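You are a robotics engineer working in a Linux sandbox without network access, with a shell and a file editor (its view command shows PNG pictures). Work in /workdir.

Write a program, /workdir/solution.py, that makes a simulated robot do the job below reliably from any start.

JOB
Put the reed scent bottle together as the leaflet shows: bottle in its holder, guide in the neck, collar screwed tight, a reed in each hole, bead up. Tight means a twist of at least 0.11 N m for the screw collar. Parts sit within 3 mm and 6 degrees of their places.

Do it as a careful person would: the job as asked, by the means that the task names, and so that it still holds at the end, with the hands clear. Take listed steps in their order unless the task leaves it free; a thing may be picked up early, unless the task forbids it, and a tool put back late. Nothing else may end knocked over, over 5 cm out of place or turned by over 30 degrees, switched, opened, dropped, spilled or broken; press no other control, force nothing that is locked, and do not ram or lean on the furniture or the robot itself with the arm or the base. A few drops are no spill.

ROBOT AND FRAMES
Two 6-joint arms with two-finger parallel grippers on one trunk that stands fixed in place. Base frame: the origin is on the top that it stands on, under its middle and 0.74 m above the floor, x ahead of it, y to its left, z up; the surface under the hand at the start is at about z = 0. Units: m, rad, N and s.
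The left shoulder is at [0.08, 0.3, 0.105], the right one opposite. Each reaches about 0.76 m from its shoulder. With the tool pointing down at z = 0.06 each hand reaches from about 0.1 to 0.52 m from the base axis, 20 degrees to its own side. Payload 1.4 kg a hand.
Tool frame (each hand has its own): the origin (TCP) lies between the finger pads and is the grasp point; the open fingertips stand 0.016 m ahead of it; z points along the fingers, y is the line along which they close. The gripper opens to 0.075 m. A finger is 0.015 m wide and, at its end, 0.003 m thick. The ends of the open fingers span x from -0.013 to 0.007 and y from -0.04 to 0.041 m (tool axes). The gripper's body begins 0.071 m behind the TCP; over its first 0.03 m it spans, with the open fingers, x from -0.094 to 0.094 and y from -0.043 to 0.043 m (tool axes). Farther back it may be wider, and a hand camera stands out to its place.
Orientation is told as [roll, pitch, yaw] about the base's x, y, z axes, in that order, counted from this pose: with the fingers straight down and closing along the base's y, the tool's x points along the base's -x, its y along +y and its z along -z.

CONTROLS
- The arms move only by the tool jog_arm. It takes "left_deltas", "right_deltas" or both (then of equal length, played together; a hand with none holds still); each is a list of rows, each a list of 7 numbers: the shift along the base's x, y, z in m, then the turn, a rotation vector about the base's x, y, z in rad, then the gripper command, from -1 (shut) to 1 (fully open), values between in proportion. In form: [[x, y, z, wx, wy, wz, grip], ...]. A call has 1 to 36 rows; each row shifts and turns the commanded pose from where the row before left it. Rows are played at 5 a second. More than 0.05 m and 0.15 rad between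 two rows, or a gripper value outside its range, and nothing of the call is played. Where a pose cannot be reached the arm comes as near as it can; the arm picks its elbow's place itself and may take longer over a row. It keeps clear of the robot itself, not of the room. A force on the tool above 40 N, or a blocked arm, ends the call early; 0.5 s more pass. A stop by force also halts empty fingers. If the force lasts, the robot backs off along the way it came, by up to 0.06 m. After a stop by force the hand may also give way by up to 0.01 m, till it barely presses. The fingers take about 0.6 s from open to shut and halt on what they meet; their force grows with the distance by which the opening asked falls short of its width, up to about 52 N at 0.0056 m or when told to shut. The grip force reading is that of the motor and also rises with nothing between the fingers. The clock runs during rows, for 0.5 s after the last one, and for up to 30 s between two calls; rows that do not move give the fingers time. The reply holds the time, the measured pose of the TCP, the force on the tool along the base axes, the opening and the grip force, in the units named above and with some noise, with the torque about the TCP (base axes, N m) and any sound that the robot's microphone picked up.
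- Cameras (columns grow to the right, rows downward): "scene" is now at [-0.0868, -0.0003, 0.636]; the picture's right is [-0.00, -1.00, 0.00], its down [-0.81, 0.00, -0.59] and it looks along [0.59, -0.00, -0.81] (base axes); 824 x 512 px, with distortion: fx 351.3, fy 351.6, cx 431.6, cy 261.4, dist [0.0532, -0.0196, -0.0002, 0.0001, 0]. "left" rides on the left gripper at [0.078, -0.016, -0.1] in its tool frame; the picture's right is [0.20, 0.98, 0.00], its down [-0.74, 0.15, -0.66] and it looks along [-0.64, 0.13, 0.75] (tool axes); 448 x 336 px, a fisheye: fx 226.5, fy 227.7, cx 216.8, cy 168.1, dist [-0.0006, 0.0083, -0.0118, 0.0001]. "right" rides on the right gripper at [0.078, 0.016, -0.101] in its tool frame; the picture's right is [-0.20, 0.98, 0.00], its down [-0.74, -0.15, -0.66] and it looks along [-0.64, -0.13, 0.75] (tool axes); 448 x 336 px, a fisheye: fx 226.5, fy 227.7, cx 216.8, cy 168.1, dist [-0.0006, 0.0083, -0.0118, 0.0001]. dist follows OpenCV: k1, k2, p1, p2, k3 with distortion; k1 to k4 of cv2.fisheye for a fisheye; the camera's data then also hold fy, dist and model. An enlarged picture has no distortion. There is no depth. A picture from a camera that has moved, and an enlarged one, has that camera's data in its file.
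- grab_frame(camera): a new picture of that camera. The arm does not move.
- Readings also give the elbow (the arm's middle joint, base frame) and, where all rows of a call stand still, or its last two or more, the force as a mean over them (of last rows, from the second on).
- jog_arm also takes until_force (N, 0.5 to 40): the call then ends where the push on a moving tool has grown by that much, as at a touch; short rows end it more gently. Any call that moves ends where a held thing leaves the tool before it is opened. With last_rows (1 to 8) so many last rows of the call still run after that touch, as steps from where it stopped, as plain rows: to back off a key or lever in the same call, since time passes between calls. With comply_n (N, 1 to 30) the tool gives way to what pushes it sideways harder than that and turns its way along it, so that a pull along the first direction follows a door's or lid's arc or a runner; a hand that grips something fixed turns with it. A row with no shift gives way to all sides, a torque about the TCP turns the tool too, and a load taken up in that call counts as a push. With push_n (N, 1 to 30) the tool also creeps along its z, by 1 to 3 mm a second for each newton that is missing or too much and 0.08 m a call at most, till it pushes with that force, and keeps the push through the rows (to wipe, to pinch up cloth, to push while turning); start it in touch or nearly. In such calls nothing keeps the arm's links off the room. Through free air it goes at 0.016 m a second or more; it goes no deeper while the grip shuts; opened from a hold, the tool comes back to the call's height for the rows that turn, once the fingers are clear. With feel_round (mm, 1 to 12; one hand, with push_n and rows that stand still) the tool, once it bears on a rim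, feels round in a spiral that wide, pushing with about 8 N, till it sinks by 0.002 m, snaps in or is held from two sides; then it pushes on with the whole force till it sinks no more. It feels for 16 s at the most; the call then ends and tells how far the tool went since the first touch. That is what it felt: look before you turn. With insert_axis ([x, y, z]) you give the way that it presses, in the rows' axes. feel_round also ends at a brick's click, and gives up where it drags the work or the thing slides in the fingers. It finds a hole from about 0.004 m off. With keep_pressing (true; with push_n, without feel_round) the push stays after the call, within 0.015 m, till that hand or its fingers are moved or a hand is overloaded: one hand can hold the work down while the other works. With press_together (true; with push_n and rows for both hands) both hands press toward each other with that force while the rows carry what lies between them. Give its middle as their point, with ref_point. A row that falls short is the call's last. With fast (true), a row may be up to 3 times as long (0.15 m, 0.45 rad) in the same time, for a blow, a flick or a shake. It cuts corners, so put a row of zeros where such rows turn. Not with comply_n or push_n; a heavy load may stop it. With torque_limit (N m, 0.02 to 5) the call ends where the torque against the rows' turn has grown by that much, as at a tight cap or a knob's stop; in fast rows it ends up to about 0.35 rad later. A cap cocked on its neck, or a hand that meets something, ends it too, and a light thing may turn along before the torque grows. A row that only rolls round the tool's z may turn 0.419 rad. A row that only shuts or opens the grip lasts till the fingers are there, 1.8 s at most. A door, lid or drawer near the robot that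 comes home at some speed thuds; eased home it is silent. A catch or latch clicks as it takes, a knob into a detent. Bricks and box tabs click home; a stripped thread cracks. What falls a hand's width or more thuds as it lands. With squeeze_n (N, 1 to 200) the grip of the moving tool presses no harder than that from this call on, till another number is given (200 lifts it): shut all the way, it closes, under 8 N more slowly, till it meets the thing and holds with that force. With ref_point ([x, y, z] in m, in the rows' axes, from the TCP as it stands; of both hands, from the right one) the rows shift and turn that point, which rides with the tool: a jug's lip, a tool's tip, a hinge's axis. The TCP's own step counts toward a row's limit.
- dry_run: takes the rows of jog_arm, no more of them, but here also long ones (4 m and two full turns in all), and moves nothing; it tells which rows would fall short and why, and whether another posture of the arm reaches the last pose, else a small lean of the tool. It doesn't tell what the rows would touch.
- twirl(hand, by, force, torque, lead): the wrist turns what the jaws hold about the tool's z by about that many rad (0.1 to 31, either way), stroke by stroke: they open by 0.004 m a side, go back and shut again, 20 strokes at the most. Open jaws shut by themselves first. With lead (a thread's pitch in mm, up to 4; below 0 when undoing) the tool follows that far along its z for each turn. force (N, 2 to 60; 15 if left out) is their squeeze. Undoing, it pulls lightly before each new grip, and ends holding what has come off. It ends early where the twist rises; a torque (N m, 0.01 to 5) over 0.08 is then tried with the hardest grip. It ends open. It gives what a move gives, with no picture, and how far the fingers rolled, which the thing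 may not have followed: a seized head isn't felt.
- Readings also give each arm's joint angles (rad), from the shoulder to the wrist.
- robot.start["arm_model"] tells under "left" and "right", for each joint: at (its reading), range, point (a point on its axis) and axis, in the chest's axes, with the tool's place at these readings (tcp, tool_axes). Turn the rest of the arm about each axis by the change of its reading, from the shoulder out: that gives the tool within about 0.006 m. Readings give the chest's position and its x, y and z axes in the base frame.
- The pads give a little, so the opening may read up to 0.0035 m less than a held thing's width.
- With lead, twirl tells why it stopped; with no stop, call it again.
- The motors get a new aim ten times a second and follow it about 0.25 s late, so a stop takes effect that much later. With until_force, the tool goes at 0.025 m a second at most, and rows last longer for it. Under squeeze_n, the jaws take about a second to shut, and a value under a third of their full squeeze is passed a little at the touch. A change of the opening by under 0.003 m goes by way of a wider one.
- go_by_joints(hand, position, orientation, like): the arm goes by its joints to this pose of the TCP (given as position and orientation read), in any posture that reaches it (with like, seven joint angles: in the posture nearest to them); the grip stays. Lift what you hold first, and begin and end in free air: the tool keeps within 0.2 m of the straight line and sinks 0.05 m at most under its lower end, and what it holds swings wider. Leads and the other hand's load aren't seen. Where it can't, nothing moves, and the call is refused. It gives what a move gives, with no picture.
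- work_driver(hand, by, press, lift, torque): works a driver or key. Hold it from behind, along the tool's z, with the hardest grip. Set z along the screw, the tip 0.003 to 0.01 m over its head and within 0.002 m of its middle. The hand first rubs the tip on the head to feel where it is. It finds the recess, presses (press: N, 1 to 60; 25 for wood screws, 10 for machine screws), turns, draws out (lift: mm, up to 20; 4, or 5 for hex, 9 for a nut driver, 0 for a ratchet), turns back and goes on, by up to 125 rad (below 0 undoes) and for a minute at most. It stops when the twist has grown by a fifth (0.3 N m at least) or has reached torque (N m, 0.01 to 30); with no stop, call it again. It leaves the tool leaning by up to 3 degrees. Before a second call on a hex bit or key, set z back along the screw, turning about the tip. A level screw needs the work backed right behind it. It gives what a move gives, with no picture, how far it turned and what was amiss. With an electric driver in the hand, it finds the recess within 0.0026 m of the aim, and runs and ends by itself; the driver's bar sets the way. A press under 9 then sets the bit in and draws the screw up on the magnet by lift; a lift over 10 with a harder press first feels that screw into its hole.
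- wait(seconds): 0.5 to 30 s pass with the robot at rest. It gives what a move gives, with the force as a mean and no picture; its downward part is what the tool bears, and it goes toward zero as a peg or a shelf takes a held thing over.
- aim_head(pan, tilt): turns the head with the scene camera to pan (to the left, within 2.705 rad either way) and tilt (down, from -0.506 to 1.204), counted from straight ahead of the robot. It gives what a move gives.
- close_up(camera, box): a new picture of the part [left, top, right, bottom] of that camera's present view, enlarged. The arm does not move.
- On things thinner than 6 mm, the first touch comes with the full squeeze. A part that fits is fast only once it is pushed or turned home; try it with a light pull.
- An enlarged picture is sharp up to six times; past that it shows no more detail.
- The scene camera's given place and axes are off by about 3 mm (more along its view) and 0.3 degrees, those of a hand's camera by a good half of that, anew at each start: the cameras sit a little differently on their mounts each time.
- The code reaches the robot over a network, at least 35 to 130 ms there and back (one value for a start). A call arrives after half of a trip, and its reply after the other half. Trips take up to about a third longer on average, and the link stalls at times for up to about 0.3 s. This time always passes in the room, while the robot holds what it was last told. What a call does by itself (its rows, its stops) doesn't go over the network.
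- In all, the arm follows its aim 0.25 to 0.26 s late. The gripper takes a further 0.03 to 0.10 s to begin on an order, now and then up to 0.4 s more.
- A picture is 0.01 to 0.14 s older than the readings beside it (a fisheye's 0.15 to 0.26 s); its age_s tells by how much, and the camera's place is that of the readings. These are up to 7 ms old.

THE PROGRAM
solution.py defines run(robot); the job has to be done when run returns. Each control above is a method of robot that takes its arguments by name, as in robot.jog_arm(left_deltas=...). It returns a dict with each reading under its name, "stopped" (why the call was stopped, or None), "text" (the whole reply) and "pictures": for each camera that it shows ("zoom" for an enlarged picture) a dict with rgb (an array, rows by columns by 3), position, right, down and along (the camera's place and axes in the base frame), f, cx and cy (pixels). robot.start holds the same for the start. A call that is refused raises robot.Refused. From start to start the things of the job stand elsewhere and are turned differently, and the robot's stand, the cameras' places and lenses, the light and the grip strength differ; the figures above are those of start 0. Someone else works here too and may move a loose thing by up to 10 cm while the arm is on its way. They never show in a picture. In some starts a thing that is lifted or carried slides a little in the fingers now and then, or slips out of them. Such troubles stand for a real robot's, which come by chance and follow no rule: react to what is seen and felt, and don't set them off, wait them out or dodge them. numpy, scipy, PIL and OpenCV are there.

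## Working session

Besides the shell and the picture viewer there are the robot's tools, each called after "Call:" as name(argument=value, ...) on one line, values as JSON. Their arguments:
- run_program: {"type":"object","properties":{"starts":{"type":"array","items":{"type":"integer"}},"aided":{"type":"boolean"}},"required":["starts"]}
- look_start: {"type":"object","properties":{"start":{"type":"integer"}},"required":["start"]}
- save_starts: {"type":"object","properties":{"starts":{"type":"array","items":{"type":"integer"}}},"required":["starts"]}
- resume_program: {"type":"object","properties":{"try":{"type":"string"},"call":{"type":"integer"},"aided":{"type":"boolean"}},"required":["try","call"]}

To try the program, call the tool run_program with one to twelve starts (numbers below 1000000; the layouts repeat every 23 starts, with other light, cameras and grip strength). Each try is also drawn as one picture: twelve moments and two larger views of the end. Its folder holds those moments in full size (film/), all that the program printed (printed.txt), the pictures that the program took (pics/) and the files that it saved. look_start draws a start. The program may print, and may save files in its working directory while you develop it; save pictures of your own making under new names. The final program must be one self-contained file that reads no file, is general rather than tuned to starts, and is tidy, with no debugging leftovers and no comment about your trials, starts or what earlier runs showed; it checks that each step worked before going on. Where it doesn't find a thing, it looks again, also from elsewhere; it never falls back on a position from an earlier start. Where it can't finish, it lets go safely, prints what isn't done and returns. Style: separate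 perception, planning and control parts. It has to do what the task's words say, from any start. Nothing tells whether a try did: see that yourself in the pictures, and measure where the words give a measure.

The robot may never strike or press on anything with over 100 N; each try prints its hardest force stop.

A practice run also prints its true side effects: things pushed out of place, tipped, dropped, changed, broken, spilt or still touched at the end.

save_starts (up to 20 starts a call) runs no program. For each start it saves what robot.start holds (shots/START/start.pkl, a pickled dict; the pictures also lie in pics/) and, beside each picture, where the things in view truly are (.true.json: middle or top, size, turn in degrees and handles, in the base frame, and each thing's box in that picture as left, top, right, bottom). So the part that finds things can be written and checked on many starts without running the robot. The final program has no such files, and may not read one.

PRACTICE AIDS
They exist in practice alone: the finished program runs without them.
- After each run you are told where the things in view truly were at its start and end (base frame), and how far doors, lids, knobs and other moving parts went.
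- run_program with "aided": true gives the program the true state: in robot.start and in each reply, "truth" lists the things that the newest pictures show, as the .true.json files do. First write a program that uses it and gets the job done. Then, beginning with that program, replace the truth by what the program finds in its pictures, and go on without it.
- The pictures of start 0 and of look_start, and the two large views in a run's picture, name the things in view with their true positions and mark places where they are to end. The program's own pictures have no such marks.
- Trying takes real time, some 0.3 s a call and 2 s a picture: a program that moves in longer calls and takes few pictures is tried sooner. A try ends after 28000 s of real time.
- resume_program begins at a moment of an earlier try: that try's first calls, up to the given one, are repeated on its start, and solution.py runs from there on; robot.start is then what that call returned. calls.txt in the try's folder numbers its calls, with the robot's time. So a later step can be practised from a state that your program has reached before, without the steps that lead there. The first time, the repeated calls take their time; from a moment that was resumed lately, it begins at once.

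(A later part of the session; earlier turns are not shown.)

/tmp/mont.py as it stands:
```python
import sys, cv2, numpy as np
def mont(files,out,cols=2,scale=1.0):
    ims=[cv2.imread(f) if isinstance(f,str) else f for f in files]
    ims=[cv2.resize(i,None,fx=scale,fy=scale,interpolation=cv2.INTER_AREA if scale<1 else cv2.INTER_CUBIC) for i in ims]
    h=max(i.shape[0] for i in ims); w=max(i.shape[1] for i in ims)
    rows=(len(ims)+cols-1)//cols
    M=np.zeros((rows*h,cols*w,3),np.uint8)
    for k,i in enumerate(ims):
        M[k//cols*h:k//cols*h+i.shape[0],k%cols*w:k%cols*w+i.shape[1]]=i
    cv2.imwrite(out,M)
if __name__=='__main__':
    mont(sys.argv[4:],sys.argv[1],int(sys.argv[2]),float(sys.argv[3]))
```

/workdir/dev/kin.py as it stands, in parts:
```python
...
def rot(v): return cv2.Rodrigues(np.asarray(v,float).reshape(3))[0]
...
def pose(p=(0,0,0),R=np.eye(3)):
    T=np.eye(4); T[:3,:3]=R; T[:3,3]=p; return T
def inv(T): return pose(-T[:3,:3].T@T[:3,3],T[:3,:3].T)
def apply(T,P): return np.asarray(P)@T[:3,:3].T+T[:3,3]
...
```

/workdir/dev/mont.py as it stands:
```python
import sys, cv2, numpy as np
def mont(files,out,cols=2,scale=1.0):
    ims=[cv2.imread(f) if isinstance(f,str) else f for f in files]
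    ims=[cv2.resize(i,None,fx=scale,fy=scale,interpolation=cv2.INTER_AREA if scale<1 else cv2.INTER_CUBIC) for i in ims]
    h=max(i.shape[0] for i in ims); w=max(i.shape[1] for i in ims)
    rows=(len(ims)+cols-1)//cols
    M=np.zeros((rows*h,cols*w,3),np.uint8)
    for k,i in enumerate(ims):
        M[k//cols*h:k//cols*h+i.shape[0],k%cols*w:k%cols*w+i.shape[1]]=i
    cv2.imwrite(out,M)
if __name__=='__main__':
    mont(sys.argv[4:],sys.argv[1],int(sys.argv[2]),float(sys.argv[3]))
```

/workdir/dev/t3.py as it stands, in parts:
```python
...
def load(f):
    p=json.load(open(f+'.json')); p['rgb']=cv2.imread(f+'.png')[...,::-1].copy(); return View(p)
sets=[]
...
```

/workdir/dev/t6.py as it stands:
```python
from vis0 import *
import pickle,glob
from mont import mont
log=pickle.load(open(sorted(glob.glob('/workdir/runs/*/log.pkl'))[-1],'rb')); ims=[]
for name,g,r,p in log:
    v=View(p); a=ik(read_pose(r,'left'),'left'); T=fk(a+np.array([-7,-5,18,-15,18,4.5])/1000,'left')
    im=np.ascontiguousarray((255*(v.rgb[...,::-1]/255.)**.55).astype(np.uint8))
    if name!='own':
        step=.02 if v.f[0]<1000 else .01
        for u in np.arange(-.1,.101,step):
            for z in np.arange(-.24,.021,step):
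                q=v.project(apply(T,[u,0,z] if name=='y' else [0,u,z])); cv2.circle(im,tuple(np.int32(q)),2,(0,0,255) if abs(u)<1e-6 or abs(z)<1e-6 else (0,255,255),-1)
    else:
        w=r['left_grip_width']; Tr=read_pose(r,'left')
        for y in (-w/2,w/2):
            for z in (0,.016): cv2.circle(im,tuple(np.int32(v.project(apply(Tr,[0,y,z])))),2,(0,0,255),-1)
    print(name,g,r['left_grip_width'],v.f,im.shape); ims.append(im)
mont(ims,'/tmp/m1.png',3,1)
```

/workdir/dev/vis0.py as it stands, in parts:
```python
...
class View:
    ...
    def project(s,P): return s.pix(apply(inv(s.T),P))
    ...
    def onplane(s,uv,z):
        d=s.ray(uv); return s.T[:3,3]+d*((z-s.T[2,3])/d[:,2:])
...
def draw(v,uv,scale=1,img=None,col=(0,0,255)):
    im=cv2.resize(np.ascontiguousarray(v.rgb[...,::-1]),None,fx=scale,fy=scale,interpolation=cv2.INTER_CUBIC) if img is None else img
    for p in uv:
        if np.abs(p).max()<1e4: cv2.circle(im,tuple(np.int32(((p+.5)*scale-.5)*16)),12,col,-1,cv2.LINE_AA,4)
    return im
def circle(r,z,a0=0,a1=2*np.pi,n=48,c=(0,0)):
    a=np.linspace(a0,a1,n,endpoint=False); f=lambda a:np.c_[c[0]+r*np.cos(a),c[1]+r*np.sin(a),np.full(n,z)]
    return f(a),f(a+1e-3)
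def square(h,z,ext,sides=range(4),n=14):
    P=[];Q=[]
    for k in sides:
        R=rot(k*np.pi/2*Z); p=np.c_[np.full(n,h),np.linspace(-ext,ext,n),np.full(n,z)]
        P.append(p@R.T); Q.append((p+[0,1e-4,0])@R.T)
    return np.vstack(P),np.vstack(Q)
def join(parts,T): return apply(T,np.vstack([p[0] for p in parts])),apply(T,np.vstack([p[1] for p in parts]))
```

Call:
run_program(starts=[5], aided=true)

```text
start 5: the program ran to its end; ended at 70 s after 35 calls; force stops 0; side effects: none; picture: runs/007_start5/film.png
truly, at the start (base frame, m): diffuser bottle middle [0.263, 0.083, 0.044], turned -85.0 degrees; reed guide middle [0.359, -0.024, 0.011], turned 50.0 degrees; diffuser reed middle [0.341, -0.311, 0.089], turned -97.0 degrees; diffuser reed middle [0.336, -0.345, 0.089], turned -97.0 degrees; diffuser reed middle [0.332, -0.378, 0.089], turned -97.0 degrees; diffuser reed middle [0.328, -0.412, 0.089], turned -97.0 degrees; diffuser reed middle [0.324, -0.446, 0.089], turned -97.0 degrees; screw collar middle [0.035, -0.134, 0.01], turned -171.0 degrees; reed rack middle [0.334, -0.378, 0.022], turned -97.0 degrees
truly, at the end (base frame, m): diffuser bottle middle [0.263, 0.083, 0.044], turned -85.0 degrees; reed guide middle [0.359, -0.024, 0.011], turned 50.0 degrees; diffuser reed middle [0.341, -0.311, 0.089], turned -97.0 degrees; diffuser reed middle [0.336, -0.345, 0.089], turned -97.0 degrees; diffuser reed middle [0.332, -0.378, 0.089], turned -97.0 degrees; diffuser reed middle [0.328, -0.412, 0.089], turned -97.0 degrees; diffuser reed middle [0.324, -0.446, 0.089], turned -97.0 degrees; reed rack middle [0.334, -0.378, 0.022], turned -97.0 degrees; bottle holder middle [0.3, -0.18, 0.016], turned -90.0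 degrees; leaflet middle [0.518, -0.246, 0.133], turned -88.0 degrees
None
[ 0.01  0.01 -0.02  0.03 -0.01 -0.01]
None
None
[ 0.01  0.02 -0.02  0.02 -0.01 -0.01]
None
[-0.01 -0.   -0.02  0.03 -0.01  0.01]
None
None
[ 0.01 -0.01  0.02 -0.02  0.01 -0.02]
```

```bash
cd /workdir/dev; python3 t6.py
```

```text
y 1 0.0751 [763.7 763.7] (511, 824, 3)
y 1 0.0751 [1853.3 1853.3] (511, 824, 3)
y -1 0.0001 [1853.3 1853.3] (511, 824, 3)
x 1 0.0751 [910.8 910.8] (511, 824, 3)
x 1 0.0751 [2230.9 2230.9] (511, 824, 3)
x -1 0.0001 [2230.9 2230.9] (511, 824, 3)
own -1 0.0002 [504.6 504.6] (448, 448, 3)
own -0.6 0.0149 [504.6 504.6] (448, 448, 3)
own 1 0.0751 [504.6 504.6] (448, 448, 3)
```

View /tmp/m1.png

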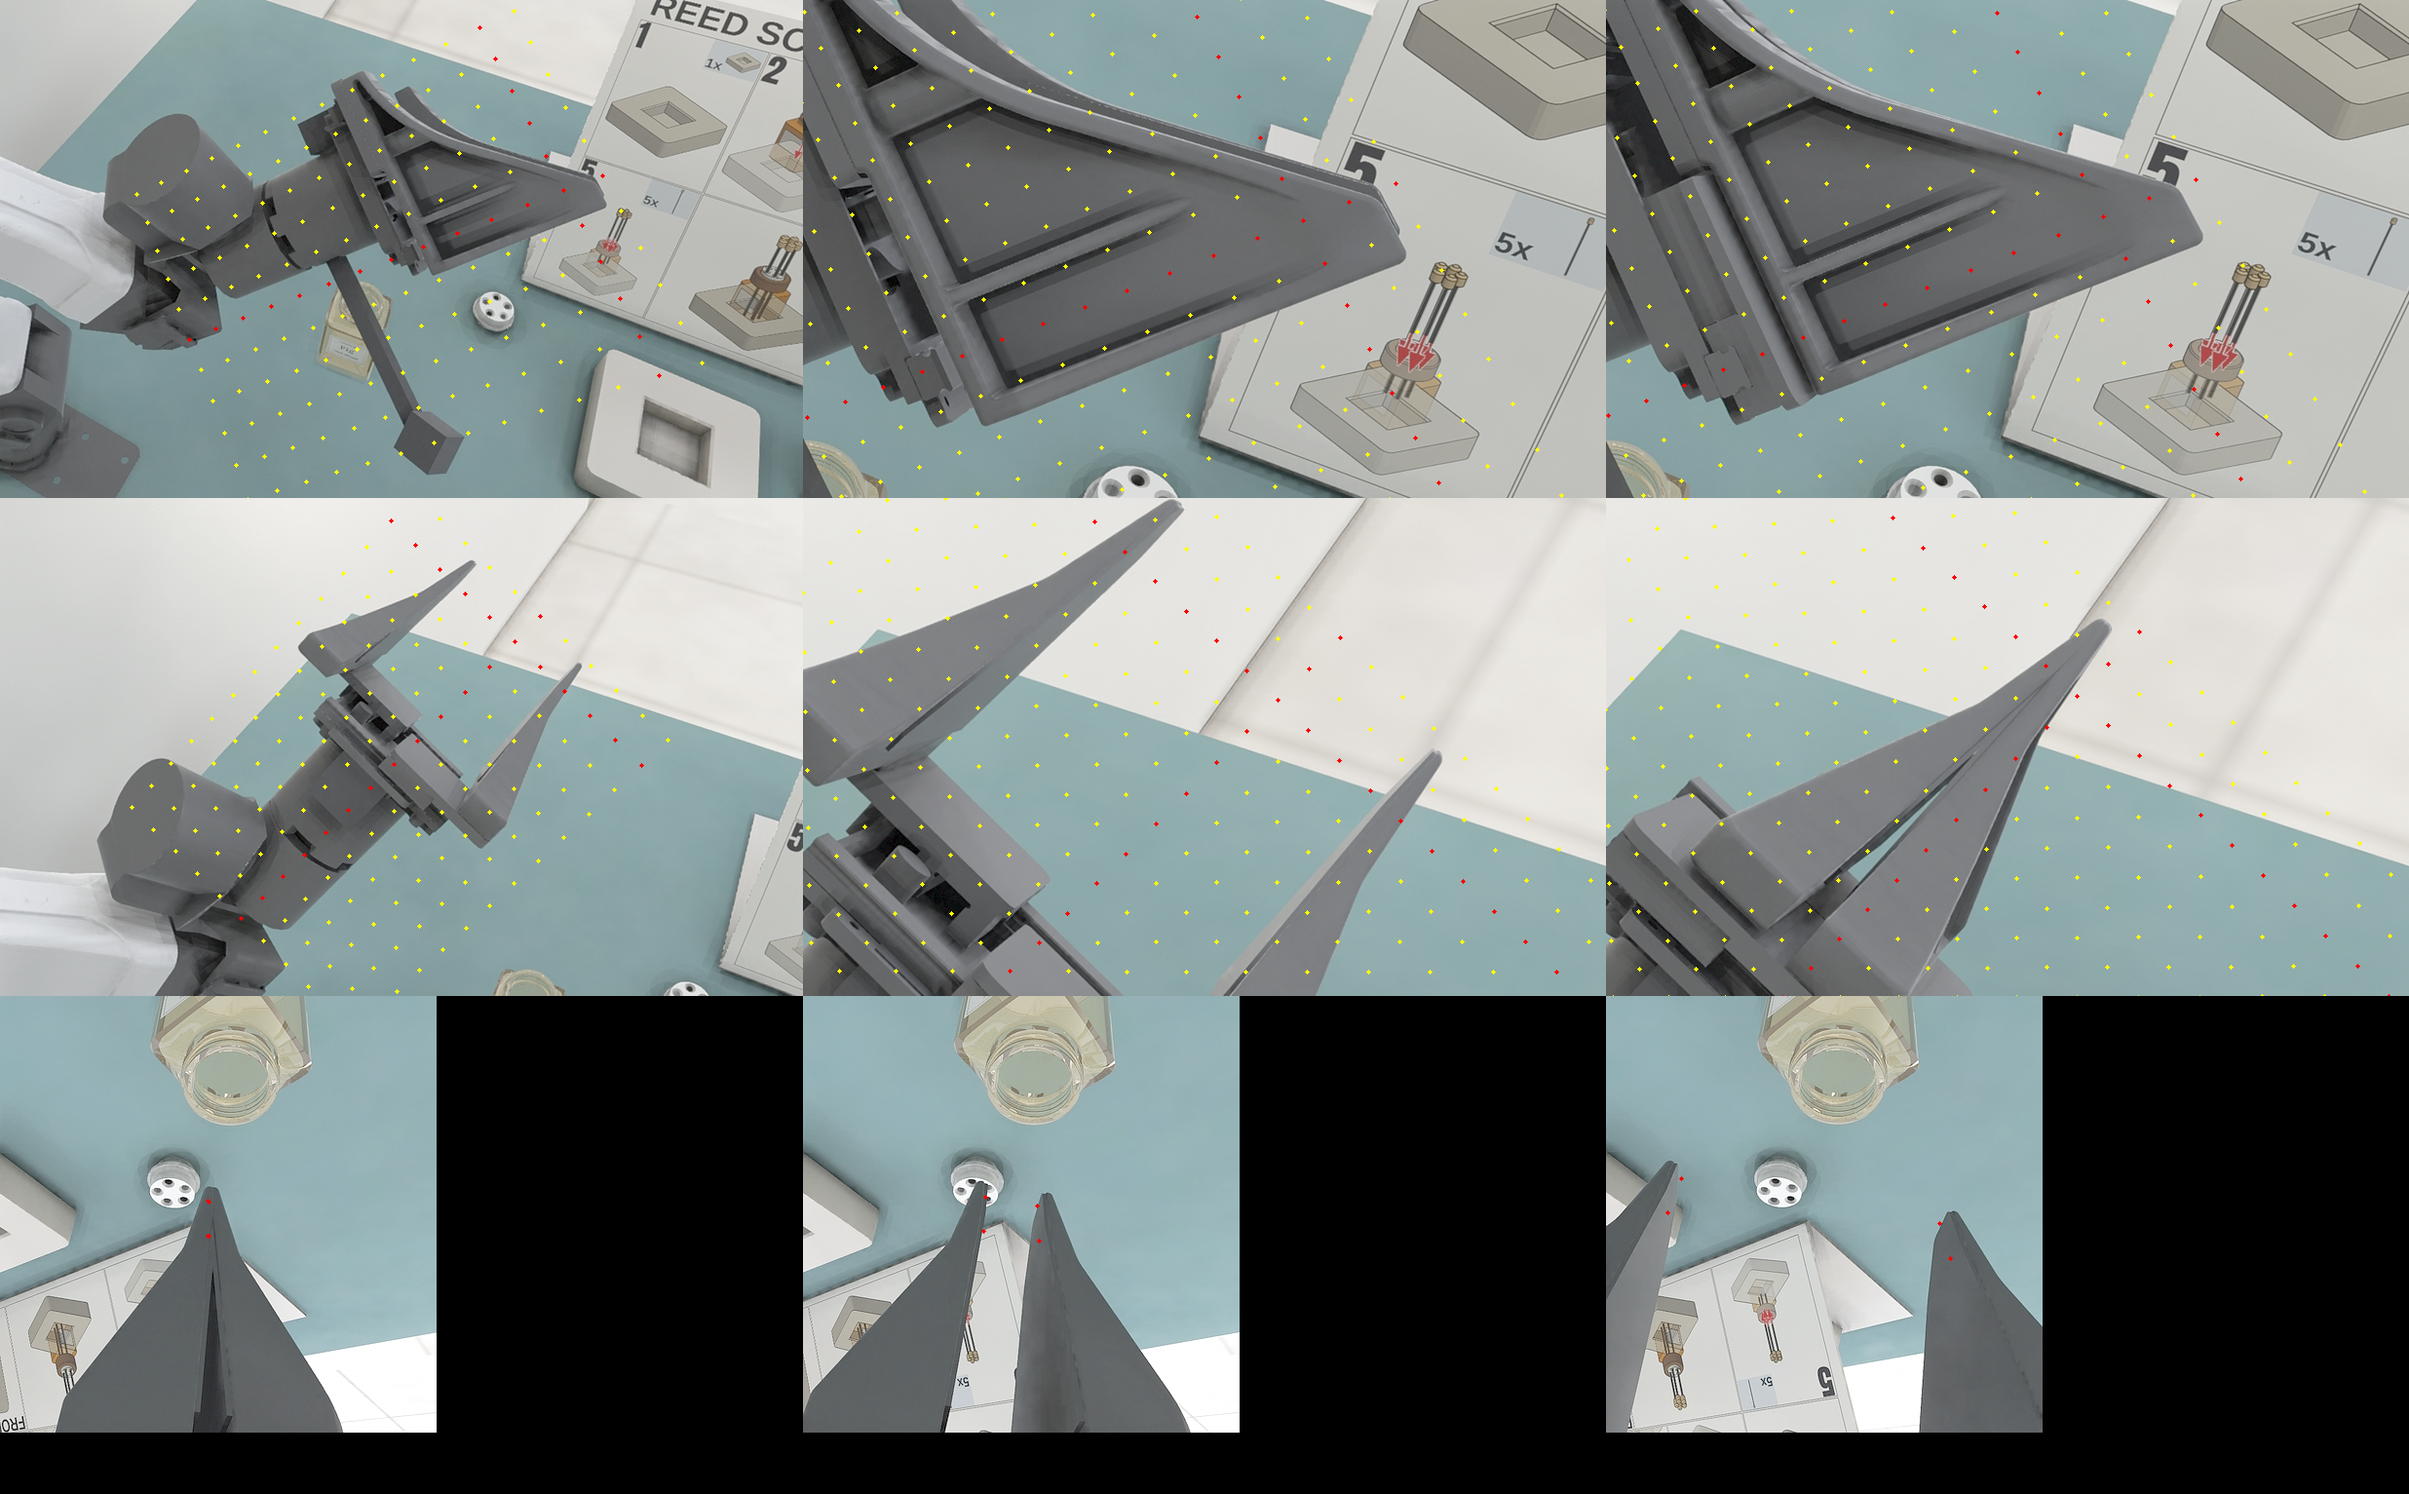

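```bash
cd /workdir; cat > dev/t7.py <<'E'
from vis0 import *
import pickle,json
np.set_printoptions(precision=2,suppress=True,linewidth=200)
S={}
for i in list(range(27))+[28,29,31]:
    s=pickle.load(open(f'/workdir/shots/{i}/start.pkl','rb')); v=View(s['pictures']['scene'])
    L=np.log(v.img+6); F=np.dstack([L.mean(2),L[...,0]-L[...,1],L[...,1]-L[...,2]])
    def at(P):
        uv=v.project(P).astype(np.float32); return cv2.remap(F,uv[None,:,0],uv[None,:,1],cv2.INTER_LINEAR)[0]
    g=np.array([[x,y,0] for x in np.linspace(.1,.4,12) for y in np.linspace(-.2,.2,12)]); f=at(g); tab=np.median(f,0); S.setdefault('table abs',[]).append(tab)
    S.setdefault('table lo',[]).append(np.percentile(f,10,axis=0)-tab)
    for t in json.load(open(f'/workdir/shots/{i}/pics/000_scene.true.json'))['things']:
        T=pose(np.array(t['centre'])*[1,1,0],rot(np.radians(t['yaw'])*Z)); n=t['name']
        P={'diffuser bottle':circle(.012,.04)[0],'reed guide':circle(.004,.022)[0],'screw collar':circle(.02,.018)[0],'bottle holder':circle(.045,.032)[0],'reed rack':np.c_[np.linspace(-.08,.08,20),np.full(20,.015),np.full(20,.044)],'diffuser reed':circle(.001,.162)[0]}.get(n)
        if P is not None: S.setdefault(n,[]).append(np.median(at(apply(T,P)),0)-tab)
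for n,f in S.items(): print('%-16s'%n,*np.percentile(f,[0,8,50,92,100],axis=0).T)
# bottle, reed, rack and leaflet dimensions
from t3 import sets,mont
ims=[]
for tr,vs in sets[:2]:
    v=vs['diffuser bottle']; t=tr['diffuser bottle']; c=np.array(t['centre'])*[1,1,0]+([.002,-.005,0] if not ims else [.0045,-.003,0]); T=pose(c,rot(np.radians(t['yaw'])*Z))
    P=join([square(.025,0,.022),square(.025,.07,.022),circle(.0175,.088),circle(.0145,.088)],T)[0]
    ims.append(draw(v,v.project(P),1.4))
mont([i[:,i.shape[1]//2-330:i.shape[1]//2+330] for i in ims],'/tmp/m1.png',2)
v=sets[0][1]['reed rack']; g=v.img.max(2)
P=np.array([.354,-.254,0])+[.002,-.002,0]; uv=v.project(P+[[0,0,.07],[0,0,.12]]); n=(uv[1]-uv[0])[::-1]*[1,-1]; n/=np.linalg.norm(n); t=np.arange(-20,20,.25)
pr=map_coordinates(g,(uv[1]+t[:,None]*n).T[::-1],order=1); sc=np.linalg.norm(v.project(P+[0,0,.12]+np.cross(Z,P-v.T[:3,3])/np.linalg.norm(np.cross(Z,P-v.T[:3,3]))*.001)-uv[1]); print('stem mm',(pr<(pr.min()+np.median(pr))/2).sum()*.25/sc, pr.min(),np.median(pr))
s=pickle.load(open('/workdir/shots/6/start.pkl','rb')); v=View(s['pictures']['scene'])
T=inv(pose([.631,-.056,0],rot(np.radians(4)*Z))); print(apply(T,v.onplane([[369,205],[562,199]],0)),apply(T,v.onplane([[354,48],[576,41]],.263)))
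E
cd dev; python3 t7.py
```

```text
table abs        [4.15 4.3  4.5  4.6  4.62] [-0.34 -0.32 -0.29 -0.23 -0.2 ] [-0.1  -0.07 -0.01  0.05  0.06]
table lo         [-0.31 -0.28 -0.18 -0.09 -0.04] [-0.03 -0.02 -0.02 -0.02 -0.01] [-0.02 -0.02 -0.01 -0.01 -0.01]
diffuser bottle  [-0.05 -0.    0.08  0.17  0.29] [0.26 0.27 0.29 0.34 0.35] [0.13 0.2  0.24 0.29 0.3 ]
reed guide       [0.32 0.53 0.72 0.77 0.8 ] [0.26 0.27 0.28 0.29 0.29] [-0.    0.01  0.02  0.04  0.05]
diffuser reed    [-1.2  -0.47  0.12  0.4   0.59] [-0.05  0.15  0.42  0.47  0.5 ] [-0.02  0.04  0.29  0.37  0.42]
screw collar     [-0.88 -0.57 -0.19 -0.    0.57] [0.27 0.43 0.52 0.55 0.55] [-0.    0.18  0.22  0.25  0.28]
reed rack        [-0.67  0.23  0.32  0.42  0.45] [0.3  0.43 0.44 0.45 0.47] [0.02 0.25 0.3  0.31 0.33]
bottle holder    [0.51 0.53 0.56 0.61 0.63] [0.3  0.3  0.31 0.32 0.32] [0.04 0.05 0.05 0.06 0.07]
stem mm 4.256821727589586 21.921976 93.26418
[[-0.09  0.21  0.  ]
 [-0.09 -0.22  0.  ]] [[ 0.06  0.2   0.26]
 [ 0.06 -0.21  0.26]]
```

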